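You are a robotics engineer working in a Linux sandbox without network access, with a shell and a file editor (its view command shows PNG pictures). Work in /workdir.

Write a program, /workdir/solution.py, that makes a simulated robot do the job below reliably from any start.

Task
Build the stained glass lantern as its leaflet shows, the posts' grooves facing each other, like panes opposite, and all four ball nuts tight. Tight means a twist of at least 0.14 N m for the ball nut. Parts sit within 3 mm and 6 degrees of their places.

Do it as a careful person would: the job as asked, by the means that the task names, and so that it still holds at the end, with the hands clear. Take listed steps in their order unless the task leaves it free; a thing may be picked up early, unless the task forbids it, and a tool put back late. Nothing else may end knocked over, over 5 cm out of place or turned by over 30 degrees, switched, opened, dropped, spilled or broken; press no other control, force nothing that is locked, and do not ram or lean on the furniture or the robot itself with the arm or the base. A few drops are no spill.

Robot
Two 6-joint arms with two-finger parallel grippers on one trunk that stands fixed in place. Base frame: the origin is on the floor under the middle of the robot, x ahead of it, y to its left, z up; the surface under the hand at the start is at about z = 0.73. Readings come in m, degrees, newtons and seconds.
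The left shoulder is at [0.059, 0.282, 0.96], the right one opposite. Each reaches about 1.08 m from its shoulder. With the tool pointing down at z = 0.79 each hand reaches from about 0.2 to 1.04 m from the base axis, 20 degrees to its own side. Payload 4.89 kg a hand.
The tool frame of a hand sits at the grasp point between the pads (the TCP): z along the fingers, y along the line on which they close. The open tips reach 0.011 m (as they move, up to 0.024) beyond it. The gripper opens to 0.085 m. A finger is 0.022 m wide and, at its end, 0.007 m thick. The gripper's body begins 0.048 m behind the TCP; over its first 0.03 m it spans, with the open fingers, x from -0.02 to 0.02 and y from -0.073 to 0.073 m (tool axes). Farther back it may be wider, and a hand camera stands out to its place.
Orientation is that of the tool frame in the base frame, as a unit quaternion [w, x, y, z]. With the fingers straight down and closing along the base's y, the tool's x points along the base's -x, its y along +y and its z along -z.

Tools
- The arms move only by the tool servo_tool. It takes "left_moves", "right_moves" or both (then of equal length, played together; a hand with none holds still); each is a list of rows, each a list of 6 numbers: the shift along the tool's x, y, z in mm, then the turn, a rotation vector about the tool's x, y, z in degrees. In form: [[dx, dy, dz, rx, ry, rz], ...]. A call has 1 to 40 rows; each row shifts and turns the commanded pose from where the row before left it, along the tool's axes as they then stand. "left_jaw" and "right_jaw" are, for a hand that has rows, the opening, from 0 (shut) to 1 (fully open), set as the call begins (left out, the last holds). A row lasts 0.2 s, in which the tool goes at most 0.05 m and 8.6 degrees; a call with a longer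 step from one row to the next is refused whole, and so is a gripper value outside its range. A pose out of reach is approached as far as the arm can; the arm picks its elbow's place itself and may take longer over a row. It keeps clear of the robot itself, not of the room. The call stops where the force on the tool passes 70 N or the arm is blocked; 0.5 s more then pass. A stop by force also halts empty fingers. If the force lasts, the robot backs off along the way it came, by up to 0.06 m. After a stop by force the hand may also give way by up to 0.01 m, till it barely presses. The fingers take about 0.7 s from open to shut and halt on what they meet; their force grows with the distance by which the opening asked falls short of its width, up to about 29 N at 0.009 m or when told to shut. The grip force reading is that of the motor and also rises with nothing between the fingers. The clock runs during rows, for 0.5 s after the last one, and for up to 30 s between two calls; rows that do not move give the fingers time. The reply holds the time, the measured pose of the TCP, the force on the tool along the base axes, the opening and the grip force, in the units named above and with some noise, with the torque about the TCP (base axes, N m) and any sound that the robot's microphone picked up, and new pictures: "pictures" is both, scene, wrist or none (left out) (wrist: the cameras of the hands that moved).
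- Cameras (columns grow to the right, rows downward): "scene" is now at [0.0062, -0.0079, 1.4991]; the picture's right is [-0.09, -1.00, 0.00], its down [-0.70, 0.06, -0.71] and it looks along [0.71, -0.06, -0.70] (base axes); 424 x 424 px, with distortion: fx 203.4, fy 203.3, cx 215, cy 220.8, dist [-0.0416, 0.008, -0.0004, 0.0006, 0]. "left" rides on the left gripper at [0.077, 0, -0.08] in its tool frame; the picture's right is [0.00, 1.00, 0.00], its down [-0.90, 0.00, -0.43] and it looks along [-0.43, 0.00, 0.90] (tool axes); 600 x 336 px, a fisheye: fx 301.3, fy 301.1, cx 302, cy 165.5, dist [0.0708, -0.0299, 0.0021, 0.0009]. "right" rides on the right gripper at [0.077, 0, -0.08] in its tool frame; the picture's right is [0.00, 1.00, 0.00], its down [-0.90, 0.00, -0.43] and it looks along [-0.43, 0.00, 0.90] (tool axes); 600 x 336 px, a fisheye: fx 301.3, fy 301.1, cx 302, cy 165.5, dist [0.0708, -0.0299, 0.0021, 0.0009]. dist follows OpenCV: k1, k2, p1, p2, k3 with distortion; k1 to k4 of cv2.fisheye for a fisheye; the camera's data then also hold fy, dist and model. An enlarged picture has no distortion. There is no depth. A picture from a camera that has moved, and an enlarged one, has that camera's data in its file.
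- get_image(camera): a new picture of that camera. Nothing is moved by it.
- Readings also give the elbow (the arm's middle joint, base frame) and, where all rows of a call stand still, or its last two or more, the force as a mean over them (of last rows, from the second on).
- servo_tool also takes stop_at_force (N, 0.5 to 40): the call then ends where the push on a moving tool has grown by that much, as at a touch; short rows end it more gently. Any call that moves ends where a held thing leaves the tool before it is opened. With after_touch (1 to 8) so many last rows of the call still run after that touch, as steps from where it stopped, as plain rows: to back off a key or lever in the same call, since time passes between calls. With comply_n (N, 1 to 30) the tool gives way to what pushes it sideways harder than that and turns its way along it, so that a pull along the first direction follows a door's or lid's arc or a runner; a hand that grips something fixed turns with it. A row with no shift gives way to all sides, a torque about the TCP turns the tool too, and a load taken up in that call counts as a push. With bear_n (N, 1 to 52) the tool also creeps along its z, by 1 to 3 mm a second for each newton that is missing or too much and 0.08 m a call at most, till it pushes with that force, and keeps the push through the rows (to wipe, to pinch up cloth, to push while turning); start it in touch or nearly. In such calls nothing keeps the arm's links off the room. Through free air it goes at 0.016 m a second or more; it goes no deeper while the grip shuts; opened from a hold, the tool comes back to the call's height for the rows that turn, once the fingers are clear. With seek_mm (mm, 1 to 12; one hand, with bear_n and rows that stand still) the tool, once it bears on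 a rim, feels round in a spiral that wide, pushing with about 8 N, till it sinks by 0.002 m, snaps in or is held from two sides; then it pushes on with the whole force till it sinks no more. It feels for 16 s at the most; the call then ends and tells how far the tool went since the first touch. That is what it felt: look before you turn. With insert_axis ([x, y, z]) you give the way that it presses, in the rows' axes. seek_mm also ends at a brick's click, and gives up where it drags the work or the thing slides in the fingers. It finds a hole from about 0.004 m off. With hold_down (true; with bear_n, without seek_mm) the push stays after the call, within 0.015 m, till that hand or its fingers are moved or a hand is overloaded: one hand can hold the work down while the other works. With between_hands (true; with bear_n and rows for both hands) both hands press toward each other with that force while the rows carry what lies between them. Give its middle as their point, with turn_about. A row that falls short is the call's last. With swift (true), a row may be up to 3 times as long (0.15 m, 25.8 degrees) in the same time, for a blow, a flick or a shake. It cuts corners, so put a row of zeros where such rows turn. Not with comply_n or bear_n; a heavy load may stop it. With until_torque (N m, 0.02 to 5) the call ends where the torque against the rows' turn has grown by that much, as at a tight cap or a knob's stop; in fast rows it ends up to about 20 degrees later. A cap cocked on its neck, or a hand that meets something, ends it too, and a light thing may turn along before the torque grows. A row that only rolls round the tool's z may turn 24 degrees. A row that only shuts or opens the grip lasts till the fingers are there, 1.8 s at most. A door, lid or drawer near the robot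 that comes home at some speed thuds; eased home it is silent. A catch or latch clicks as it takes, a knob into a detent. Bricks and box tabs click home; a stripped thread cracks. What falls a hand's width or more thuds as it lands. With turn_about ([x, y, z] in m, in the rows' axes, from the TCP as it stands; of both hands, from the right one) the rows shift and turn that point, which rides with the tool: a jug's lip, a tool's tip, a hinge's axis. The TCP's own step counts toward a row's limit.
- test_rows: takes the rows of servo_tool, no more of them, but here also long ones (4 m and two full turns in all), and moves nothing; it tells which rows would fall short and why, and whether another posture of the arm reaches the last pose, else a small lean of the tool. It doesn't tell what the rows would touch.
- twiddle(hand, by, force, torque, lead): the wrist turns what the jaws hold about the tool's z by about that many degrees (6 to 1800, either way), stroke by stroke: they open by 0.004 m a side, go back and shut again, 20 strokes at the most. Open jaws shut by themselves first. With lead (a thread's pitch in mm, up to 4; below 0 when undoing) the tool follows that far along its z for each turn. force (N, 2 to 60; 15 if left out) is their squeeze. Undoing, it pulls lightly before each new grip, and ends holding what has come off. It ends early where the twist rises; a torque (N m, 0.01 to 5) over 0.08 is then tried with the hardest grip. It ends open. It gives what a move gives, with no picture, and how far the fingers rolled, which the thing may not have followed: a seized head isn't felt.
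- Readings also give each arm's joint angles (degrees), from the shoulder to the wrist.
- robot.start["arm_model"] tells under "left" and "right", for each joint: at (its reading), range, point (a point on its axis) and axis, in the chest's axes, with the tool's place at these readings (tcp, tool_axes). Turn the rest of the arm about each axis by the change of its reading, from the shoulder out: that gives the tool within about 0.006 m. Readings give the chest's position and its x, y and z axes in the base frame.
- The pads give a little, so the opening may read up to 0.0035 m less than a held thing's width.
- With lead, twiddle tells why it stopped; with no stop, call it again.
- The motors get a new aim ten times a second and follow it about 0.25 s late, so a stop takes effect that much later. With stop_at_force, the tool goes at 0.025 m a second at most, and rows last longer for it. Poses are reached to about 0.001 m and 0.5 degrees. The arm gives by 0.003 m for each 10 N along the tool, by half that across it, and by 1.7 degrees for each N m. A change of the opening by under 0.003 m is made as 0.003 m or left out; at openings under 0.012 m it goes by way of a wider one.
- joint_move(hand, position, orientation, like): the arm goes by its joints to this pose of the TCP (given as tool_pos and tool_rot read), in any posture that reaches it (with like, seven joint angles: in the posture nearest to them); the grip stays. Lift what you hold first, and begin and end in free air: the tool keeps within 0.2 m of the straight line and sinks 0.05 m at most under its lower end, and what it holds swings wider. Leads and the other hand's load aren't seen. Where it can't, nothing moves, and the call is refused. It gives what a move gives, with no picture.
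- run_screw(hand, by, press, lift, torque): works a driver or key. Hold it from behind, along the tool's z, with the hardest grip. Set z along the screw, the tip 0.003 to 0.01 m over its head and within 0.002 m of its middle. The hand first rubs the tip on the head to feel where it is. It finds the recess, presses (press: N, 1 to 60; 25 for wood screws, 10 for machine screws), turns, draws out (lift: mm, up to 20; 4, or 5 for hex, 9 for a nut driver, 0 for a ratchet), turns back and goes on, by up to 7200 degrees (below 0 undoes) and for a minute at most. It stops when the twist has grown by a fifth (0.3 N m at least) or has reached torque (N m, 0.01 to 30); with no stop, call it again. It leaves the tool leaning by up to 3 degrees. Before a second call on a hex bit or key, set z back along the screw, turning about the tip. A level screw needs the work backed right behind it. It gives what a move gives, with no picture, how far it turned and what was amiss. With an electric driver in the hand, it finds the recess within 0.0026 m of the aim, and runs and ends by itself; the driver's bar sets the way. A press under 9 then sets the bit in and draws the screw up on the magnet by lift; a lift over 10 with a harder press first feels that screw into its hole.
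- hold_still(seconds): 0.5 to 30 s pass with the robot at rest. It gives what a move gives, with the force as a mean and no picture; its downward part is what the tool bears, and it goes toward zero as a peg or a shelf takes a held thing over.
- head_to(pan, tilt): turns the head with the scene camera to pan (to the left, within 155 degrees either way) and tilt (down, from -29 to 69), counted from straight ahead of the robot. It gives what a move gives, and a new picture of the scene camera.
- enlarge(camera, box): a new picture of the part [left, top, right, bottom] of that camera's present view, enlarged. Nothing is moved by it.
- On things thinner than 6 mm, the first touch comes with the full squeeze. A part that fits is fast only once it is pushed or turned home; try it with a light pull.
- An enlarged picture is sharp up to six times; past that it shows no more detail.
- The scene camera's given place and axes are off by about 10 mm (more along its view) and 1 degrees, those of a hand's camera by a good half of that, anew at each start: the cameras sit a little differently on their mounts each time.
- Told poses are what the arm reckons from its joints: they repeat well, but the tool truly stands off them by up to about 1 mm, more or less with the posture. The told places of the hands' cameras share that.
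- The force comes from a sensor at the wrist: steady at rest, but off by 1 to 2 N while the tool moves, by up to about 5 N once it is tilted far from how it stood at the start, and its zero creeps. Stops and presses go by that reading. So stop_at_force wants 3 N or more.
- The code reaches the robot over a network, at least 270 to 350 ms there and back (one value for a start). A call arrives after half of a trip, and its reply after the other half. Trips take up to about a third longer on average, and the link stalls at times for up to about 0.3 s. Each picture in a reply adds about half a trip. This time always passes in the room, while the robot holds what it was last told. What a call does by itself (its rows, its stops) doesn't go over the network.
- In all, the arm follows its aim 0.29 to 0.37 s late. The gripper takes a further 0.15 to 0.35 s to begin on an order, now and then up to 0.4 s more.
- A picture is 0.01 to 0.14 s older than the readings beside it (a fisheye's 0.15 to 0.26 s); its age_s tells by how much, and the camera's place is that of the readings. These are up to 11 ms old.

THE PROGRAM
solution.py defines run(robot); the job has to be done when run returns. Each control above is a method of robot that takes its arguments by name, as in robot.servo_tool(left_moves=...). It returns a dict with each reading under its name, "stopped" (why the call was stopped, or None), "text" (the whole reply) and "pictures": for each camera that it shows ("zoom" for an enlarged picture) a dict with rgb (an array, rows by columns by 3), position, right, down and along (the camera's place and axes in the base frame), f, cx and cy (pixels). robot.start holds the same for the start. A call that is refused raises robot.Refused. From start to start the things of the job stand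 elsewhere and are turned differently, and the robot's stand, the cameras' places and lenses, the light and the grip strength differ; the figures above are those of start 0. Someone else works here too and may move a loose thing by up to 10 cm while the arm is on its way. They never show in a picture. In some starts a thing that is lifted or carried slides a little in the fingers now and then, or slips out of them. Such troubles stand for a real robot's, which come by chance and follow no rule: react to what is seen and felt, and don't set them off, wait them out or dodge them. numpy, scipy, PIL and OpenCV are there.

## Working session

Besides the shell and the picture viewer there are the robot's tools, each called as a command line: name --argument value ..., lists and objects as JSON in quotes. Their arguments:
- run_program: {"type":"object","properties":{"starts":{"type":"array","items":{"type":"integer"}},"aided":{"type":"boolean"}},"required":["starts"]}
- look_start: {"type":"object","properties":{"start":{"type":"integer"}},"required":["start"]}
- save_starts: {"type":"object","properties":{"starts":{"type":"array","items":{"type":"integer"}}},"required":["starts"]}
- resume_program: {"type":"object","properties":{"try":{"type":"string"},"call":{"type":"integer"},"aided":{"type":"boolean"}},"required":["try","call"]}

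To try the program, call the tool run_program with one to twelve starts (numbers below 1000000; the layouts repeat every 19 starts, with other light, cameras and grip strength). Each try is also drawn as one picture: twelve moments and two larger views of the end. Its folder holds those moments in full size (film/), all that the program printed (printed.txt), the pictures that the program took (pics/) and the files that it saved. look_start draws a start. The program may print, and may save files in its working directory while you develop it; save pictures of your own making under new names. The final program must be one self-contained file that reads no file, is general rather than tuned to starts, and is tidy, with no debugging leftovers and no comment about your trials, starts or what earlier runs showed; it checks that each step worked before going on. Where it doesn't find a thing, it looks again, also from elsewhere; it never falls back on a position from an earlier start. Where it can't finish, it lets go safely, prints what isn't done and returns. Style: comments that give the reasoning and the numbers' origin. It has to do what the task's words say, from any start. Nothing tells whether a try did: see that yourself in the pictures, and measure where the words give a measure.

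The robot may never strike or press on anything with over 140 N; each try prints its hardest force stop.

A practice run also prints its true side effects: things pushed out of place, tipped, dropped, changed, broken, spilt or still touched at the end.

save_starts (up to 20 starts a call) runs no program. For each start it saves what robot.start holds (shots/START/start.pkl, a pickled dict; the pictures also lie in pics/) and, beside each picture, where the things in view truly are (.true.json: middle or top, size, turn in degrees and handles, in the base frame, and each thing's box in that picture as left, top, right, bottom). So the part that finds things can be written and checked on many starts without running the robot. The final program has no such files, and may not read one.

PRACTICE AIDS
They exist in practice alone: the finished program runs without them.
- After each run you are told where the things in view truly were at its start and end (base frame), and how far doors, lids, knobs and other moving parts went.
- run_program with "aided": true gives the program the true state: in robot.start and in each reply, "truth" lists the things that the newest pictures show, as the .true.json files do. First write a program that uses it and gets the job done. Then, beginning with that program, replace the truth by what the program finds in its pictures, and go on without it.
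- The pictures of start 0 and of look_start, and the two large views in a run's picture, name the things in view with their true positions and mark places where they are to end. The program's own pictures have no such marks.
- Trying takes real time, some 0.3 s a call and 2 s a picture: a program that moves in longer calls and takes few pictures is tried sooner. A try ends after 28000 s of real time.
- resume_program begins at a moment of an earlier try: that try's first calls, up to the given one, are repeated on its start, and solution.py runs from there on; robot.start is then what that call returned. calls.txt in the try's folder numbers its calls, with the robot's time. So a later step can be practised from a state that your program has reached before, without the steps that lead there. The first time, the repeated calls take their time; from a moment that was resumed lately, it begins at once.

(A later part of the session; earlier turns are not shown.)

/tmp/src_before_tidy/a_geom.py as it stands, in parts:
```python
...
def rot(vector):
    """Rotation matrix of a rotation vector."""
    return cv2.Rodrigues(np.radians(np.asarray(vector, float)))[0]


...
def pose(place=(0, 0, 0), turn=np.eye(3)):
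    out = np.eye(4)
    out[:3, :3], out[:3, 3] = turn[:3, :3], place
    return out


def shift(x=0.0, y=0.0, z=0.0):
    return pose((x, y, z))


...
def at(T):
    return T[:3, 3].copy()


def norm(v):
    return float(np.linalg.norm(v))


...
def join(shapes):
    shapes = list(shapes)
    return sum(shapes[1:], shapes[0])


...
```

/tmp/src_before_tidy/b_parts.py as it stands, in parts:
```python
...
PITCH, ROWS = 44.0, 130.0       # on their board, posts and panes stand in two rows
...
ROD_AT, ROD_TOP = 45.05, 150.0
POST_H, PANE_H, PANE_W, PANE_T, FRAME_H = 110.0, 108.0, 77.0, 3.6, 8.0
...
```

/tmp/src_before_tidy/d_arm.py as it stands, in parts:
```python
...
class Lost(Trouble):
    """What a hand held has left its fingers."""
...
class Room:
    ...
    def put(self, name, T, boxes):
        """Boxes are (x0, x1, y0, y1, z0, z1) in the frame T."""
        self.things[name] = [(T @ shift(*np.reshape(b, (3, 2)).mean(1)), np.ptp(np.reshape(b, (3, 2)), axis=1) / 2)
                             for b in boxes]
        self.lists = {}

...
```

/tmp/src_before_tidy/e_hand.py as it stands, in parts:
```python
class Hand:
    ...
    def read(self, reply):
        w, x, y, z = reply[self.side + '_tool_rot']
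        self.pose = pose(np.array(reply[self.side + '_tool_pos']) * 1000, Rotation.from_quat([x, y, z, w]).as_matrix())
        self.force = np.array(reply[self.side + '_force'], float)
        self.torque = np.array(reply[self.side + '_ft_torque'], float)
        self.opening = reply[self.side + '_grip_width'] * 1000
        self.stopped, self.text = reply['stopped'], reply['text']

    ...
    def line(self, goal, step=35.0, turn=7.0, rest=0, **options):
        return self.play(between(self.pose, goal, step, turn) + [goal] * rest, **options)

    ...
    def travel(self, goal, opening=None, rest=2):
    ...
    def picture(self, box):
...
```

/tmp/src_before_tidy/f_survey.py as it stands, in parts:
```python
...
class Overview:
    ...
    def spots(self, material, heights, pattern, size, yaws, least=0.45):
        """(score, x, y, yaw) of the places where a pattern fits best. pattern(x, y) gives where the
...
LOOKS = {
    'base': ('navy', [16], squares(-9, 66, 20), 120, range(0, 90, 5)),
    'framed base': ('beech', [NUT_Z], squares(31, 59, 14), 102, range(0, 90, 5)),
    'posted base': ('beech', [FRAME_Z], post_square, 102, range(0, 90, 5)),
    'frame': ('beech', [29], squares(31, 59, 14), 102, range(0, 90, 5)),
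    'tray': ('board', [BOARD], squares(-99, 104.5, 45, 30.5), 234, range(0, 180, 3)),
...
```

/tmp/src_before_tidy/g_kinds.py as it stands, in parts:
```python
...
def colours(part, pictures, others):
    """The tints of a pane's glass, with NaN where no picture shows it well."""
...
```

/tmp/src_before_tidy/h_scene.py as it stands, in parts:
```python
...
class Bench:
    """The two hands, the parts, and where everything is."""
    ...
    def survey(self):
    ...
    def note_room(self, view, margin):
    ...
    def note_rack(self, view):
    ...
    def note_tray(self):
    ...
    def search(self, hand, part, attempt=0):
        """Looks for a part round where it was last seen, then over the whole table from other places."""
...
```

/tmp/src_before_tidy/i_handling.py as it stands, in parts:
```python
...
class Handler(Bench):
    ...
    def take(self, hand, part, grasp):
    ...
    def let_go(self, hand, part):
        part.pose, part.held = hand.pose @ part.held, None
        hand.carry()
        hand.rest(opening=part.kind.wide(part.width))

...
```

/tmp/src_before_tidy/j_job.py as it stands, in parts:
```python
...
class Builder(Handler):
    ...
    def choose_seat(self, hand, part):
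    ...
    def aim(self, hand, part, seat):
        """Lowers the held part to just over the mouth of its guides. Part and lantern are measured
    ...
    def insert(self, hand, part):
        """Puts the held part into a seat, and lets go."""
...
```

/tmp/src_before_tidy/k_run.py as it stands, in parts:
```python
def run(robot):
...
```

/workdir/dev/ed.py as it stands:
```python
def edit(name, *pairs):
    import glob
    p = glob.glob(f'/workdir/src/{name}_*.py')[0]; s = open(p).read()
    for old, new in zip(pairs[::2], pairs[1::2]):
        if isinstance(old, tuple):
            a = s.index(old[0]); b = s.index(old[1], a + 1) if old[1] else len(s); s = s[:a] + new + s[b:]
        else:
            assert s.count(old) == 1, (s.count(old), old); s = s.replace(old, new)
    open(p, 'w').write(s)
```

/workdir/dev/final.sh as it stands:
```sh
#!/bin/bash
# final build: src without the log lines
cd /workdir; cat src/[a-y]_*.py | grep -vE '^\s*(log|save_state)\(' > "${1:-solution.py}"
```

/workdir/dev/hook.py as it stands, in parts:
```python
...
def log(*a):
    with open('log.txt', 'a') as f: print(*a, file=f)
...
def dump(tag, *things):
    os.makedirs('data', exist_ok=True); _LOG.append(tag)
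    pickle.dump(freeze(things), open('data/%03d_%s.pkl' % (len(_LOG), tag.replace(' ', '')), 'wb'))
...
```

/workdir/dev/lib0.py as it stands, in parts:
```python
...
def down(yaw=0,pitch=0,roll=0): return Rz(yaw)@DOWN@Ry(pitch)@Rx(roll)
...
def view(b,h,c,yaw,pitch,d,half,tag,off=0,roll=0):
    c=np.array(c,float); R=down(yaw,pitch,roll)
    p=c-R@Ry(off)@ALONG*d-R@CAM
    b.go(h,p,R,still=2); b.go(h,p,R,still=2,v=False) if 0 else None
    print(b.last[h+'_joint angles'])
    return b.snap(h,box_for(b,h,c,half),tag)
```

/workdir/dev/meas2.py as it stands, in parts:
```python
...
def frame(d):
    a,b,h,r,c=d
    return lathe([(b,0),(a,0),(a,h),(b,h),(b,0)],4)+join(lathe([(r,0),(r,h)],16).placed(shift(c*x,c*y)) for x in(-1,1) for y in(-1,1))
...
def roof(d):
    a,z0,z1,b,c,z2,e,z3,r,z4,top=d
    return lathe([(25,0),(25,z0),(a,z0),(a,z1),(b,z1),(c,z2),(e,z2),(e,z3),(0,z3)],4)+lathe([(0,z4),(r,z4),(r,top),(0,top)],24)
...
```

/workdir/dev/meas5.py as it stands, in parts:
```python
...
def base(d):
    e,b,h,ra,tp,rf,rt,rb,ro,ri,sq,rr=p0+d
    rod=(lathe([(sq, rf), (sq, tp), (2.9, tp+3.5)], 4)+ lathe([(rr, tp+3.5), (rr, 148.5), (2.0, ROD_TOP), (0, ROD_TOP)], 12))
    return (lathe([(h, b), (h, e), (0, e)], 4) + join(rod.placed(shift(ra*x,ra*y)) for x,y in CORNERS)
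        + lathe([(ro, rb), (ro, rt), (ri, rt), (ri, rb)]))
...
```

```bash
cd /workdir; cat > /tmp/tidy.py <<'EOF'
import sys; sys.path.insert(0, 'dev')
from ed import edit

edit('a', 'from collections import namedtuple\n', '''"""Builds the stained glass lantern in its leaflet's order: dish, tea light, posts, panes, frame, ball nuts, roof.

There are no depth pictures, so everything is found with the two hand cameras:
1. Pictures of the whole table, laid out as maps, show where the parts, their boards and the walls are.
2. Six views of the base tell how each camera truly sits on its hand.
3. Each part is measured by fitting its edges to two close pictures, taken, and measured again in the fingers.
4. It is aimed at the lantern as that stands then, felt into its guides, and looked at in its seat.
A part that was moved, has slid or has fallen is looked for anew; if it lies badly, it is first set down in the open.

Lengths are in mm, angles in degrees and forces in N. A pose is a 4 x 4 matrix. The quality of a fit is the share
of the model's edges that the picture confirms: glints and shadows cost a true fit up to a third, and chance edges
give a false one up to about a half.
"""
from collections import namedtuple
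''',
'''# ---------------------------------------------------------------- geometry
# Lengths are in mm and angles in degrees throughout. A pose is a 4 x 4 matrix.
''', '''# ---------------------------------------------------------------- geometry
''')

edit('b', 'ROD_AT, ROD_TOP = 45.05, 150.0\n', 'ROD_AT, ROD_TOP = 45.05, 150.0  # the four rods: how far from the middle in x and y, and how high\n',
 'ROOF_PLUG = 6.0\n', 'ROOF_PLUG = 6.0         # how deep the roof reaches into the frame\n',
 'PITCH, ROWS = 44.0, 130.0       # on their board, posts and panes stand in two rows\n',
 'PITCH, ROWS = 44.0, 130.0       # posts and panes stand in two rows: their spacing, and that of the rows\n',
 '''GLASS = np.array([[(x, 0, PANE_H / 2 + z) for z in range(-45, 46, 5)] for x in range(-30, 31, 5)])     # where its colours are read
''', '''# Where its colours are read.
GLASS = np.array([[(x, 0, PANE_H / 2 + z) for z in range(-45, 46, 5)] for x in range(-30, 31, 5)])
''',
 '''# The told mount of a hand camera, in the tool frame. The true one is found at each start.
''', '''# The sizes are those of the robot's description; the links behind the fingers were measured in pictures of the hand.

# The told mount of a hand camera, in the tool frame. Bench.calibrate finds the true one.
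''',
 '''"""How far the finger tips reach beyond the TCP: they swing on links 57.5 mm long."""''',
 '''"""How far the finger tips reach beyond the TCP, from 11 to 24 mm: they swing on links 57.5 mm long."""''')

edit('d', '''        self.put('trunk', np.eye(4),''', '''        # The robot's own stand, and the column that bears its head.
        self.put('trunk', np.eye(4),''')

edit('e', '''        self.torque = np.array(reply[self.side + '_ft_torque'], float)
''', '',
 '''        self.stopped, self.text = reply['stopped'], reply['text']
''', '''        self.stopped = reply['stopped']
''',
 '''        """Runs through these tool poses, one row each; returns why it stopped, or None.
''', '''        """Runs through these tool poses, one row each and at most 40 to a call; returns why it stopped, or None.
''',
 '''    def line(self, goal, step=35.0, turn=7.0, rest=0, **options):
''', '''    def line(self, goal, step=35.0, turn=7.0, rest=0, **options):
        """Goes straight, within a row's 50 mm and 8.6 degrees. Rows of rest let the arm catch up with its aim."""
''',
 '''    def travel(self, goal, opening=None, rest=2):
''', '''    def travel(self, goal, opening=None, rest=2):
        """Goes to a pose by a clear way, and sets the opening if the fingers are empty."""
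''',
 '''    def picture(self, box):
''', '''    def picture(self, box):
        """An enlarged picture of this box of the camera's view."""
''')

edit('g', '''    material, heights, pattern, size, yaws = LOOKS[part.type]
''', '''    material, _, pattern, size, yaws = LOOKS[part.type]
''',
 '''class Part:
''', '''class Part:
    """One part of the kit, and what is known of it now."""

''')

edit('h', '''    def survey(self):
''', '''    def survey(self):
        """Finds the walls, the boards and the parts, and calibrates the cameras on the way."""
''',
 '''    def note_room(self, view, margin):
''', '''    def note_room(self, view, margin):
        """Enters the walls and the leaflets in the room, with a margin for how well they are known."""
''',
 '''    def note_rack(self, view):
''', '''    def note_rack(self, view):
        """Finds the board of the posts and panes by its row of four posts."""
''',
 '''    def note_tray(self):
''', '''    def note_tray(self):
        """Finds the board of the small parts, round the frame: the fingers have to clear its edge and its bars."""
''',
 '''            spread = (10, 10, 12,''', '''            # A hand camera is told to be off by some 6 mm and 0.6 degrees; the base is known from the overview alone.
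            spread = (10, 10, 12,''')

edit('i', '''class Handler(Bench):

''', '''class Handler(Bench):
    """Takes parts however they lie, and sets them down."""

''',
 '''    def take(self, hand, part, grasp):
''', '''    def take(self, hand, part, grasp):
        """Grasps a part, lifts it clear, and sees that it has come along."""
''',
 '''        if hand.opening < max(part.width - 5.5, 2):
            raise Lost('the fingers are empty')
''', '''        if hand.opening < max(part.width - 5.5, 2):         # 3.5 mm for the pads' give, and 2 to spare
            raise Lost('the fingers are empty')
''',
 '''    def let_go(self, hand, part):
''', '''    def let_go(self, hand, part):
        """Opens the fingers only a little, as they are between other things."""
''')

edit('j', '''class Builder(Handler):

''', '''class Builder(Handler):
    """Puts the parts into their seats, and checks each one there."""

''',
 '''    def choose_seat(self, hand, part):
''', '''    def choose_seat(self, hand, part):
        """The free seat at which the hand, as it holds the part, has the most room and the shortest way."""
''',
 '''        aside = shift(*rot(Z * 137.5 * n)''', '''        # The golden angle spreads any number of tries evenly round the ring.
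        aside = shift(*rot(Z * 137.5 * n)''',
 '''            if quality > 0.5 and norm((at(found)''', '''            # The task allows 3 mm and 6 degrees. A picture from above tells the height least well.
            if quality > 0.5 and norm((at(found)''')

edit('k', '''def run(robot):
''', '''def run(robot):
    """Builds the lantern, takes the hands clear, and says what is not done."""
''')
EOF
python /tmp/tidy.py; sed -i "/log(' twiddle'/d" src/j_job.py; dev/final.sh /tmp/final1.py; python dev/unused.py /tmp/final1.py; awk 'length>124 {print FILENAME":"FNR": "$0}' src/*.py | grep -v "log("
```

```text
unused names ['run', '__init__', '__add__', '_']
unused attrs []
undefined ['trouble']
no docstring: ['__init__', '__init__', '__init__']
long lines Counter({120: 27, 125: 24, 130: 19, 140: 4, 135: 2})
src/e_hand.py:179:             if not steps or self.line(max(steps, key=lambda T: self.clearance(T) + 0.1 * T[2, 3]), 5, rest=2, stop_at_force=12):
src/f_survey.py:45:     'glass': lambda a, b, l: np.max([ramp(np.abs(a), 0.08, 0.14), ramp(np.abs(b), 0.12, 0.22), ramp(l, 0.14, 0.26)], axis=0),
src/f_survey.py:57:         self.free = [1 - cv2.resize(silhouette(p, apply(inv(p.hand.mount), p.own.vertices), p.own.faces), p.rgb.shape[1::-1])
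src/f_survey.py:159:         if stats[k, cv2.CC_STAT_AREA] * overview.step ** 2 > 9000 and np.ptp(cells[:, 1]) > 200 and grey[labels == k].mean() > 0.6:
src/g_kinds.py:50:                  + [(x * ROD_AT - 3.5, x * ROD_AT + 3.5, y * ROD_AT - 3.5, y * ROD_AT + 3.5, 0, ROD_TOP) for x, y in CORNERS],
src/g_kinds.py:58:                  [(np.array([x, 0, z]), Y, PANE_T, 12) for x, z in ((0, PANE_H - 16), (0, 16), (-22, PANE_H / 2), (22, PANE_H / 2))]
src/g_kinds.py:133:         options = [(tilt, spin(grasp.pose[:3, 1], sign * tilt)) for tilt in kind.tilts for sign in (1, -1)[:1 + (0 < tilt < 180)]]
src/g_kinds.py:154:                 rise = max(ground - min(lowest(T, hand_balls(round(w))) for w in (width, part.kind.wide(width))), 0) / -down[2]
src/g_kinds.py:158:                                     abs(lean) / 12 + 8 * abs(y[2]) + 3 * max(back - depth + 4, 0), min(depth - back + 0.5, 5))
src/g_kinds.py:191:         tilts += [(8, 90), (35, 30), (55, 30)] + [(tilt, 20) for tilt in (90, 115, 140) if part.type in ('dish', 'light', 'roof')]
src/g_kinds.py:202:         found = [s for s in view.spots(material, [near[2] - TABLE], pattern, size, yaws, 0.3) if norm(s[1:3] - near[:2]) < reach]
src/g_kinds.py:229:     fits = [fit_pose(plain, kind.skin, T, (3, 3, 4, 10, 10, 10), (24, 12, 6), shift(*middle), others, 8)[0] for T in guesses]
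src/g_kinds.py:235:         fits = [fit_pose(pictures, kind.shape, T, (2, 2, 3, 6, 6, 4), (16, 8, 4, 3), shift(*middle), others) for T in guesses]
src/g_kinds.py:239:     # What lies nearly flat most likely lies quite flat, on the table or on a board. A round part's outline hardly tells its tilt.
src/g_kinds.py:266:         shown = len(edge_points(picture, (groove.placed(U) + picture.cover() + others.blind()).placed(inv(picture.camera)), 3)[0])
src/g_kinds.py:288:     """A pane in its slot, where it leans to one side or the other. One that fell may stand on the rails against its neighbour."""
src/g_kinds.py:337:     depths = 2e3 * (1 - silhouette(picture, apply(inv(picture.hand.mount), picture.own.vertices), picture.own.faces)[::2, ::2])
src/g_kinds.py:348:     """(pose, score) of the ways near a place in which a part's surface falls on its colours in all pictures, the best first.
src/g_kinds.py:378:         return Rotation.from_rotvec(lot.normal(0, spread, (np.prod(count), 3)), degrees=True).as_matrix().reshape(*count, 3, 3)
src/g_kinds.py:388:             tried = (middles[:, None] + lot.normal(0, step / 2, (len(best), 20, 3)), random_turns(step, len(best), 20) @ turns[:, None])
src/g_kinds.py:403:         T, quality = fit_pose(pictures, part.kind.shape, T, [5] * 6, (24, 12, 6, 3), shift(*apply(T, middle)), others, 8, spare=1)
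src/g_kinds.py:472:     return inv(picture.tool) @ follow(part, picture, T, (0, 0.5, 0, 0.2, 0, 0.4), pads)[0], min(margins[0], margins[2]) + 0.1
src/g_kinds.py:481:         return follow(part, picture, pads @ shift(x, 0, z) @ spin(Y, turn) @ inv(pads) @ picture.tool @ part.taken, spread, pads)
src/h_scene.py:15:         self.posts, self.panes, self.nuts = ([Part(kind, f'{kind} {n}') for n in (1, 2, 3, 4)] for kind in ('post', 'pane', 'nut'))
src/h_scene.py:46:                 shapes.append((part.kind.shape if part.type in ('dish', 'post', 'frame') else part.kind.bulk).placed(part.seat))
src/h_scene.py:104:             found = [s for s in view.spots(*LOOKS['rack'], least=0.35) if s[2] > self.base.pose[1, 3]]      # it stands on the left
src/h_scene.py:114:         rack = max((rack, rack @ spin(Z, 180)), key=lambda T: board[np.linalg.norm(view.grid - apply(T, (60, 0, 0))[:2], axis=2) < 22].mean())
src/h_scene.py:142:                 tray = fit_pose(seen, box(*TRAY), flat((x, y, self.right.table), yaw), (8, 8, 0.5, 0.1, 0.1, 3), (24, 12, 6, 4))[0]
src/h_scene.py:182:             looks = ['base'] + ['posted base'] * any(p.seat is not None for p in self.posts) + ['framed base'] * (self.frame.seat is not None)
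src/h_scene.py:183:         found = [(*s, look) for look in looks for s in view.spots(LOOKS[look][0], np.add(LOOKS[look][1], lift), *LOOKS[look][2:])
src/h_scene.py:184:                  if self.front < s[1] < self.back and s[2] > self.side and sum(norm(s[1:3] - place) < 25 for place in part.tried) < 2
src/h_scene.py:188:             _, x, y, yaw, look = max(found) if part.pose is None else min(found, key=lambda s: norm(s[1:3] - at(part.pose)[:2]))
src/h_scene.py:191:                 self.lay(part, flat((x, y, TABLE + lift), yaw if part.pose is None else yaw_of(part.pose) + wrap(yaw - yaw_of(part.pose), 90)))
src/h_scene.py:225:         T, quality = measure_leaning(part, pictures, near, self.room, self.around(part, 300) + self.lantern().placed(self.base.pose))
src/h_scene.py:268:             odd = fit_pose(pictures, part.kind.shape, part.pose, [2] * 6, (16, 8, 4, 3), shift(*apply(part.pose, part.kind.middle)),
src/h_scene.py:303:         """Keeps the first good view of a pane's colours. Once it has fallen, they tell which pane it is and which end is its top."""
src/h_scene.py:311:             pane.colours, _, z = min(known, key=lambda k: np.ma.masked_invalid(np.abs(seen[::k[1], ::k[2]] - k[0])).mean() or 9)
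src/i_handling.py:72:             if all(hand.clearance(first @ shift(z=-2) @ spin(Z, turn * k), wide, (part.name,)) > 0.5 for k in np.linspace(0, 1, 7)):
src/i_handling.py:105:             seen.append((held, quality + 0.3 * (abs(held[0, 3] - part.held[0, 3]) < 3)))        # straight down is the likely way
src/i_handling.py:129:             cramped = [max(h.clearance(hand_pose(spots[k] + 40 * Z, yaw), 20, (), EMPTY) for yaw in (0, 180)) < 8 for h in (hand, hand.other)]
src/i_handling.py:197:             for T in (pose(place, rot(Z * yaw) @ rot(X * tilt)) for yaw in range(0, 360, 30) for tilt in (-45, -25, 25, 45)):
src/i_handling.py:200:                     room = max(min(taker.clearance(T @ g.pose @ shift(z=-back)) for back in (0, 45)) for g in pane.kind.grasps)
src/j_job.py:162:             goal = pose(foot + 0.7 * aside - min(way, 20) * up, rot(0.7 * lean * (norm(lean) > 0.25))) @ shift(*-foot) @ hand.pose
src/j_job.py:363:             T, quality = fit_pose([picture], POST_TOP, seat, (0.5, 0.5, 0.5, 0.2, 0.2, 3), (8, 6, 4, 3), others=rods, spacing=3)
src/j_job.py:397:         swing = np.array([(*apply(corner(k, NUT_Z + 117) @ spin(Z, yaw), 85 * X), 25) for k in range(4) for yaw in range(0, 360, 30)])
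src/j_job.py:399:                 and all(any(reaches(h, self.posts[0], seat) for h in (self.left, self.right)) for seat in FITTINGS['post'].seats)
src/j_job.py:425:             nearer = [p for p in (self.dish, self.light, self.roof, *self.nuts) if p.pose is not None and p.pose[0, 3] < base.pose[0, 3]]
src/j_job.py:441:         """Brings the base within reach, and the nuts away from it: once the lantern stands, it hides them and bars the hand."""
src/k_run.py:10:         for parts in ([builder.dish], [builder.light], builder.posts, builder.panes, [builder.frame], builder.nuts, [builder.roof]):
```

```bash
cd /workdir; cat > /tmp/wrap.py <<'EOF'
import sys, glob, re, tokenize, io, ast
sys.path.insert(0, 'dev')
from ed import edit
LIM = 124
edit('g', '''    # What lies nearly flat most likely lies quite flat, on the table or on a board. A round part's outline hardly tells its tilt.
''', '''    # What lies nearly flat most likely lies quite flat, on the table or on a board.
    # A round part's outline hardly tells its tilt.
''', '''"""A pane in its slot, where it leans to one side or the other. One that fell may stand on the rails against its neighbour."""''',
'''"""A pane in its slot, where it leans to one side or the other.
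    One that fell may stand on the rails against its neighbour."""''',
'''"""(pose, score) of the ways near a place in which a part's surface falls on its colours in all pictures, the best first.''',
'''"""(pose, score) of the ways near a place in which a part falls on its colours in all pictures, the best first.''')
edit('h', '''"""Keeps the first good view of a pane's colours. Once it has fallen, they tell which pane it is and which end is its top."""''',
'''"""Keeps the first good view of a pane's colours.
        Once it has fallen, they tell which pane it is and which end is its top."""''',
'''            found = [s for s in view.spots(*LOOKS['rack'], least=0.35) if s[2] > self.base.pose[1, 3]]      # it stands on the left
''', '''            # It stands to the left of the base.
            found = [s for s in view.spots(*LOOKS['rack'], least=0.35) if s[2] > self.base.pose[1, 3]]
''')
edit('i', '''            seen.append((held, quality + 0.3 * (abs(held[0, 3] - part.held[0, 3]) < 3)))        # straight down is the likely way
''', '''            # It most likely slides straight down.
            seen.append((held, quality + 0.3 * (abs(held[0, 3] - part.held[0, 3]) < 3)))
''')
edit('j', '''"""Brings the base within reach, and the nuts away from it: once the lantern stands, it hides them and bars the hand."""''',
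'''"""Brings the base within reach, and the nuts away from it: the lantern would hide them and bar the hand."""''')

for path in sorted(glob.glob('src/*.py')):
    for _ in range(60):
        s = open(path).read(); lines = s.split('\n')
        toks = list(tokenize.generate_tokens(io.StringIO(s).readline))
        stack, cands = [], {}
        for i, t in enumerate(toks):
            if t.type == tokenize.OP and t.string in ')]}': stack.pop()
            if stack and t.start[0] == toks[i-1].end[0] and len(lines[t.start[0]-1]) > LIM and 'log(' not in lines[t.start[0]-1]:
                rank = {'for': 0, 'if': 0.2, 'and': 0.3, 'or': 0.3, 'else': 0.4}.get(t.string) if t.type == tokenize.NAME else None
                if toks[i-1].string == ',' and not re.search(r'\bfor [\w, ]*$', lines[t.start[0]-1][:t.start[1]]): rank = 0.1
                if t.string in '+-' and t.type == tokenize.OP and lines[t.start[0]-1][t.end[1]] == ' ': rank = 0.6
                if rank is not None:
                    line = lines[t.start[0]-1]; col = stack[-1]
                    if t.start[1] <= LIM + 1 and col + len(line) - t.start[1] <= LIM and t.start[1] - col > 12:
                        cands.setdefault(t.start[0], []).append((len(stack) + rank, -t.start[1], col))
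            if t.type == tokenize.OP and t.string in '([{': stack.append(t.end[1])
        if not cands: break
        n = min(cands); _, c, col = min(cands[n]); line = lines[n-1]
        lines[n-1:n] = [line[:-c].rstrip(), ' ' * col + line[-c:]]
        print(lines[n-1]); print(lines[n])
        new = '\n'.join(lines)
        assert ast.dump(ast.parse(new)) == ast.dump(ast.parse(s))
        open(path, 'w').write(new)
EOF
python /tmp/wrap.py; echo ----; awk 'length>124 {print FILENAME":"FNR": "$0}' src/*.py | grep -v "log("
```

```text
            if not steps or self.line(max(steps, key=lambda T: self.clearance(T) + 0.1 * T[2, 3]), 5, rest=2,
                                      stop_at_force=12):
    'glass': lambda a, b, l: np.max([ramp(np.abs(a), 0.08, 0.14), ramp(np.abs(b), 0.12, 0.22), ramp(l, 0.14, 0.26)], axis=0),
             
    'glass': lambda a, b, l: np.max([ramp(np.abs(a), 0.08, 0.14), ramp(np.abs(b), 0.12, 0.22), ramp(l, 0.14, 0.26)], axis=0),
             
    'glass': lambda a, b, l: np.max([ramp(np.abs(a), 0.08, 0.14), ramp(np.abs(b), 0.12, 0.22), ramp(l, 0.14, 0.26)], axis=0),
             
    'glass': lambda a, b, l: np.max([ramp(np.abs(a), 0.08, 0.14), ramp(np.abs(b), 0.12, 0.22), ramp(l, 0.14, 0.26)], axis=0),
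             
    'glass': lambda a, b, l: np.max([ramp(np.abs(a), 0.08, 0.14), ramp(np.abs(b), 0.12, 0.22), ramp(l, 0.14, 0.26)], axis=0),
             
    'glass': lambda a, b, l: np.max([ramp(np.abs(a), 0.08, 0.14), ramp(np.abs(b), 0.12, 0.22), ramp(l, 0.14, 0.26)], axis=0),
             
    'glass': lambda a, b, l: np.max([ramp(np.abs(a), 0.08, 0.14), ramp(np.abs(b), 0.12, 0.22), ramp(l, 0.14, 0.26)], axis=0),
             
    'glass': lambda a, b, l: np.max([ramp(np.abs(a), 0.08, 0.14), ramp(np.abs(b), 0.12, 0.22), ramp(l, 0.14, 0.26)], axis=0),
             
    'glass': lambda a, b, l: np.max([ramp(np.abs(a), 0.08, 0.14), ramp(np.abs(b), 0.12, 0.22), ramp(l, 0.14, 0.26)], axis=0),
             
    'glass': lambda a, b, l: np.max([ramp(np.abs(a), 0.08, 0.14), ramp(np.abs(b), 0.12, 0.22), ramp(l, 0.14, 0.26)], axis=0),
             
    'glass': lambda a, b, l: np.max([ramp(np.abs(a), 0.08, 0.14), ramp(np.abs(b), 0.12, 0.22), ramp(l, 0.14, 0.26)], axis=0),
             
    'glass': lambda a, b, l: np.max([ramp(np.abs(a), 0.08, 0.14), ramp(np.abs(b), 0.12, 0.22), ramp(l, 0.14, 0.26)], axis=0),
             
    'glass': lambda a, b, l: np.max([ramp(np.abs(a), 0.08, 0.14), ramp(np.abs(b), 0.12, 0.22), ramp(l, 0.14, 0.26)], axis=0),
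             
    'glass': lambda a, b, l: np.max([ramp(np.abs(a), 0.08, 0.14), ramp(np.abs(b), 0.12, 0.22), ramp(l, 0.14, 0.26)], axis=0),
             
    'glass': lambda a, b, l: np.max([ramp(np.abs(a), 0.08, 0.14), ramp(np.abs(b), 0.12, 0.22), ramp(l, 0.14, 0.26)], axis=0),
             
    'glass': lambda a, b, l: np.max([ramp(np.abs(a), 0.08, 0.14), ramp(np.abs(b), 0.12, 0.22), ramp(l, 0.14, 0.26)], axis=0),
             
    'glass': lambda a, b, l: np.max([ramp(np.abs(a), 0.08, 0.14), ramp(np.abs(b), 0.12, 0.22), ramp(l, 0.14, 0.26)], axis=0),
             
    'glass': lambda a, b, l: np.max([ramp(np.abs(a), 0.08, 0.14), ramp(np.abs(b), 0.12, 0.22), ramp(l, 0.14, 0.26)], axis=0),
             
    'glass': lambda a, b, l: np.max([ramp(np.abs(a), 0.08, 0.14), ramp(np.abs(b), 0.12, 0.22), ramp(l, 0.14, 0.26)], axis=0),
             
    'glass': lambda a, b, l: np.max([ramp(np.abs(a), 0.08, 0.14), ramp(np.abs(b), 0.12, 0.22), ramp(l, 0.14, 0.26)], axis=0),
             
    'glass': lambda a, b, l: np.max([ramp(np.abs(a), 0.08, 0.14), ramp(np.abs(b), 0.12, 0.22), ramp(l, 0.14, 0.26)], axis=0),
             
    'glass': lambda a, b, l: np.max([ramp(np.abs(a), 0.08, 0.14), ramp(np.abs(b), 0.12, 0.22), ramp(l, 0.14, 0.26)], axis=0),
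             
    'glass': lambda a, b, l: np.max([ramp(np.abs(a), 0.08, 0.14), ramp(np.abs(b), 0.12, 0.22), ramp(l, 0.14, 0.26)], axis=0),
             
    'glass': lambda a, b, l: np.max([ramp(np.abs(a), 0.08, 0.14), ramp(np.abs(b), 0.12, 0.22), ramp(l, 0.14, 0.26)], axis=0),
             
    'glass': lambda a, b, l: np.max([ramp(np.abs(a), 0.08, 0.14), ramp(np.abs(b), 0.12, 0.22), ramp(l, 0.14, 0.26)], axis=0),
             
    'glass': lambda a, b, l: np.max([ramp(np.abs(a), 0.08, 0.14), ramp(np.abs(b), 0.12, 0.22), ramp(l, 0.14, 0.26)], axis=0),
             
    'glass': lambda a, b, l: np.max([ramp(np.abs(a), 0.08, 0.14), ramp(np.abs(b), 0.12, 0.22), ramp(l, 0.14, 0.26)], axis=0),
             
    'glass': lambda a, b, l: np.max([ramp(np.abs(a), 0.08, 0.14), ramp(np.abs(b), 0.12, 0.22), ramp(l, 0.14, 0.26)], axis=0),
             
    'glass': lambda a, b, l: np.max([ramp(np.abs(a), 0.08, 0.14), ramp(np.abs(b), 0.12, 0.22), ramp(l, 0.14, 0.26)], axis=0),
             
    'glass': lambda a, b, l: np.max([ramp(np.abs(a), 0.08, 0.14), ramp(np.abs(b), 0.12, 0.22), ramp(l, 0.14, 0.26)], axis=0),
             
    'glass': lambda a, b, l: np.max([ramp(np.abs(a), 0.08, 0.14), ramp(np.abs(b), 0.12, 0.22), ramp(l, 0.14, 0.26)], axis=0),
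             
    'glass': lambda a, b, l: np.max([ramp(np.abs(a), 0.08, 0.14), ramp(np.abs(b), 0.12, 0.22), ramp(l, 0.14, 0.26)], axis=0),
             
    'glass': lambda a, b, l: np.max([ramp(np.abs(a), 0.08, 0.14), ramp(np.abs(b), 0.12, 0.22), ramp(l, 0.14, 0.26)], axis=0),
             
    'glass': lambda a, b, l: np.max([ramp(np.abs(a), 0.08, 0.14), ramp(np.abs(b), 0.12, 0.22), ramp(l, 0.14, 0.26)], axis=0),
             
    'glass': lambda a, b, l: np.max([ramp(np.abs(a), 0.08, 0.14), ramp(np.abs(b), 0.12, 0.22), ramp(l, 0.14, 0.26)], axis=0),
             
    'glass': lambda a, b, l: np.max([ramp(np.abs(a), 0.08, 0.14), ramp(np.abs(b), 0.12, 0.22), ramp(l, 0.14, 0.26)], axis=0),
             
    'glass': lambda a, b, l: np.max([ramp(np.abs(a), 0.08, 0.14), ramp(np.abs(b), 0.12, 0.22), ramp(l, 0.14, 0.26)], axis=0),
             
    'glass': lambda a, b, l: np.max([ramp(np.abs(a), 0.08, 0.14), ramp(np.abs(b), 0.12, 0.22), ramp(l, 0.14, 0.26)], axis=0),
             
    'glass': lambda a, b, l: np.max([ramp(np.abs(a), 0.08, 0.14), ramp(np.abs(b), 0.12, 0.22), ramp(l, 0.14, 0.26)], axis=0),
             
    'glass': lambda a, b, l: np.max([ramp(np.abs(a), 0.08, 0.14), ramp(np.abs(b), 0.12, 0.22), ramp(l, 0.14, 0.26)], axis=0),
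             
    'glass': lambda a, b, l: np.max([ramp(np.abs(a), 0.08, 0.14), ramp(np.abs(b), 0.12, 0.22), ramp(l, 0.14, 0.26)], axis=0),
             
    'glass': lambda a, b, l: np.max([ramp(np.abs(a), 0.08, 0.14), ramp(np.abs(b), 0.12, 0.22), ramp(l, 0.14, 0.26)], axis=0),
             
    'glass': lambda a, b, l: np.max([ramp(np.abs(a), 0.08, 0.14), ramp(np.abs(b), 0.12, 0.22), ramp(l, 0.14, 0.26)], axis=0),
             
    'glass': lambda a, b, l: np.max([ramp(np.abs(a), 0.08, 0.14), ramp(np.abs(b), 0.12, 0.22), ramp(l, 0.14, 0.26)], axis=0),
             
    'glass': lambda a, b, l: np.max([ramp(np.abs(a), 0.08, 0.14), ramp(np.abs(b), 0.12, 0.22), ramp(l, 0.14, 0.26)], axis=0),
             
    'glass': lambda a, b, l: np.max([ramp(np.abs(a), 0.08, 0.14), ramp(np.abs(b), 0.12, 0.22), ramp(l, 0.14, 0.26)], axis=0),
             
    'glass': lambda a, b, l: np.max([ramp(np.abs(a), 0.08, 0.14), ramp(np.abs(b), 0.12, 0.22), ramp(l, 0.14, 0.26)], axis=0),
             
    'glass': lambda a, b, l: np.max([ramp(np.abs(a), 0.08, 0.14), ramp(np.abs(b), 0.12, 0.22), ramp(l, 0.14, 0.26)], axis=0),
             
    'glass': lambda a, b, l: np.max([ramp(np.abs(a), 0.08, 0.14), ramp(np.abs(b), 0.12, 0.22), ramp(l, 0.14, 0.26)], axis=0),
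             
    'glass': lambda a, b, l: np.max([ramp(np.abs(a), 0.08, 0.14), ramp(np.abs(b), 0.12, 0.22), ramp(l, 0.14, 0.26)], axis=0),
             
    'glass': lambda a, b, l: np.max([ramp(np.abs(a), 0.08, 0.14), ramp(np.abs(b), 0.12, 0.22), ramp(l, 0.14, 0.26)], axis=0),
             
    'glass': lambda a, b, l: np.max([ramp(np.abs(a), 0.08, 0.14), ramp(np.abs(b), 0.12, 0.22), ramp(l, 0.14, 0.26)], axis=0),
             
    'glass': lambda a, b, l: np.max([ramp(np.abs(a), 0.08, 0.14), ramp(np.abs(b), 0.12, 0.22), ramp(l, 0.14, 0.26)], axis=0),
             
    'glass': lambda a, b, l: np.max([ramp(np.abs(a), 0.08, 0.14), ramp(np.abs(b), 0.12, 0.22), ramp(l, 0.14, 0.26)], axis=0),
             
    'glass': lambda a, b, l: np.max([ramp(np.abs(a), 0.08, 0.14), ramp(np.abs(b), 0.12, 0.22), ramp(l, 0.14, 0.26)], axis=0),
             
    'glass': lambda a, b, l: np.max([ramp(np.abs(a), 0.08, 0.14), ramp(np.abs(b), 0.12, 0.22), ramp(l, 0.14, 0.26)], axis=0),
             
    'glass': lambda a, b, l: np.max([ramp(np.abs(a), 0.08, 0.14), ramp(np.abs(b), 0.12, 0.22), ramp(l, 0.14, 0.26)], axis=0),
             
    'glass': lambda a, b, l: np.max([ramp(np.abs(a), 0.08, 0.14), ramp(np.abs(b), 0.12, 0.22), ramp(l, 0.14, 0.26)], axis=0),
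             
    'glass': lambda a, b, l: np.max([ramp(np.abs(a), 0.08, 0.14), ramp(np.abs(b), 0.12, 0.22), ramp(l, 0.14, 0.26)], axis=0),
             
    'glass': lambda a, b, l: np.max([ramp(np.abs(a), 0.08, 0.14), ramp(np.abs(b), 0.12, 0.22), ramp(l, 0.14, 0.26)], axis=0),
             
                 + [(x * ROD_AT - 3.5, x * ROD_AT + 3.5, y * ROD_AT - 3.5, y * ROD_AT + 3.5, 0, ROD_TOP)
                    for x, y in CORNERS],
                 [(np.array([x, 0, z]), Y, PANE_T, 12)
                  for x, z in ((0, PANE_H - 16), (0, 16), (-22, PANE_H / 2), (22, PANE_H / 2))]
        options = [(tilt, spin(grasp.pose[:3, 1], sign * tilt)) for tilt in kind.tilts
                   for sign in (1, -1)[:1 + (0 < tilt < 180)]]
                rise = max(ground - min(lowest(T, hand_balls(round(w))) for w in (width, part.kind.wide(width))),
                           0) / -down[2]
                                    abs(lean) / 12 + 8 * abs(y[2]) + 3 * max(back - depth + 4, 0),
                                    min(depth - back + 0.5, 5))
        tilts += [(8, 90), (35, 30),
                  (55, 30)] + [(tilt, 20) for tilt in (90, 115, 140) if part.type in ('dish', 'light', 'roof')]
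        found = [s for s in view.spots(material, [near[2] - TABLE], pattern, size, yaws, 0.3)
                 if norm(s[1:3] - near[:2]) < reach]
    fits = [fit_pose(plain, kind.skin, T, (3, 3, 4, 10, 10, 10), (24, 12, 6), shift(*middle), others, 8)[0]
            for T in guesses]
        fits = [fit_pose(pictures, kind.shape, T, (2, 2, 3, 6, 6, 4), (16, 8, 4, 3), shift(*middle), others)
                for T in guesses]
        shown = len(edge_points(picture, (groove.placed(U) + picture.cover() + others.blind()).placed(inv(picture.camera)),
                                3)[0])
    depths = 2e3 * (1 - silhouette(picture, apply(inv(picture.hand.mount), picture.own.vertices),
                                   picture.own.faces)[::2, ::2])
        return Rotation.from_rotvec(lot.normal(0, spread, (np.prod(count), 3)),
                                    degrees=True).as_matrix().reshape(*count, 3, 3)
            tried = (middles[:, None] + lot.normal(0, step / 2, (len(best), 20, 3)),
                     random_turns(step, len(best), 20) @ turns[:, None])
        T, quality = fit_pose(pictures, part.kind.shape, T, [5] * 6, (24, 12, 6, 3), shift(*apply(T, middle)), others, 8,
                              spare=1)
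    return inv(picture.tool) @ follow(part, picture, T, (0, 0.5, 0, 0.2, 0, 0.4),
                                      pads)[0], min(margins[0], margins[2]) + 0.1
        return follow(part, picture, pads @ shift(x, 0, z) @ spin(Y, turn) @ inv(pads) @ picture.tool @ part.taken, spread,
                      pads)
        self.posts, self.panes, self.nuts = ([Part(kind, f'{kind} {n}') for n in (1, 2, 3, 4)]
                                             for kind in ('post', 'pane', 'nut'))
                shapes.append((part.kind.shape
                               if part.type in ('dish', 'post', 'frame') else part.kind.bulk).placed(part.seat))
        rack = max((rack, rack @ spin(Z, 180)),
                   key=lambda T: board[np.linalg.norm(view.grid - apply(T, (60, 0, 0))[:2], axis=2) < 22].mean())
                tray = fit_pose(seen, box(*TRAY), flat((x, y, self.right.table), yaw), (8, 8, 0.5, 0.1, 0.1, 3),
                                (24, 12, 6, 4))[0]
            looks = ['base'] + ['posted base'] * any(p.seat is not None
                                                     for p in self.posts) + ['framed base'] * (self.frame.seat is not None)
        found = [(*s, look) for look in looks
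                 for s in view.spots(LOOKS[look][0], np.add(LOOKS[look][1], lift), *LOOKS[look][2:])
                 if self.front < s[1] < self.back and s[2] > self.side
                 and sum(norm(s[1:3] - place) < 25 for place in part.tried) < 2
                self.lay(part, flat((x, y, TABLE + lift),
                                    yaw if part.pose is None else yaw_of(part.pose) + wrap(yaw - yaw_of(part.pose), 90)))
        T, quality = measure_leaning(part, pictures, near, self.room,
                                     self.around(part, 300) + self.lantern().placed(self.base.pose))
            odd = fit_pose(pictures, part.kind.shape, part.pose, [2] * 6, (16, 8, 4, 3),
                           shift(*apply(part.pose, part.kind.middle)),
            pane.colours, _, z = min(known, key=lambda k: np.ma.masked_invalid(np.abs(seen[::k[1], ::k[2]] - k[0])).mean()
                                     or 9)
            if all(hand.clearance(first @ shift(z=-2) @ spin(Z, turn * k), wide, (part.name,)) > 0.5
                   for k in np.linspace(0, 1, 7)):
            cramped = [max(h.clearance(hand_pose(spots[k] + 40 * Z, yaw), 20, (), EMPTY) for yaw in (0, 180)) < 8
                       for h in (hand, hand.other)]
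            for T in (pose(place, rot(Z * yaw) @ rot(X * tilt)) for yaw in range(0, 360, 30)
                      for tilt in (-45, -25, 25, 45)):
                    room = max(min(taker.clearance(T @ g.pose @ shift(z=-back)) for back in (0, 45))
                               for g in pane.kind.grasps)
            goal = pose(foot + 0.7 * aside - min(way, 20) * up,
                        rot(0.7 * lean * (norm(lean) > 0.25))) @ shift(*-foot) @ hand.pose
            T, quality = fit_pose([picture], POST_TOP, seat, (0.5, 0.5, 0.5, 0.2, 0.2, 3), (8, 6, 4, 3), others=rods,
                                  spacing=3)
        swing = np.array([(*apply(corner(k, NUT_Z + 117) @ spin(Z, yaw), 85 * X), 25) for k in range(4)
                          for yaw in range(0, 360, 30)])
                and all(any(reaches(h, self.posts[0], seat) for h in (self.left, self.right))
                        for seat in FITTINGS['post'].seats)
            nearer = [p for p in (self.dish, self.light, self.roof, *self.nuts)
                      if p.pose is not None and p.pose[0, 3] < base.pose[0, 3]]
        for parts in ([builder.dish], [builder.light], builder.posts, builder.panes, [builder.frame], builder.nuts,
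                      [builder.roof]):
----
src/f_survey.py:45:     'glass': lambda a, b, l: np.max([ramp(np.abs(a), 0.08, 0.14), ramp(np.abs(b), 0.12, 0.22), ramp(l, 0.14, 0.26)], axis=0),
src/f_survey.py:117:         self.free = [1 - cv2.resize(silhouette(p, apply(inv(p.hand.mount), p.own.vertices), p.own.faces), p.rgb.shape[1::-1])
src/f_survey.py:219:         if stats[k, cv2.CC_STAT_AREA] * overview.step ** 2 > 9000 and np.ptp(cells[:, 1]) > 200 and grey[labels == k].mean() > 0.6:
src/h_scene.py:196:             _, x, y, yaw, look = max(found) if part.pose is None else min(found, key=lambda s: norm(s[1:3] - at(part.pose)[:2]))
```

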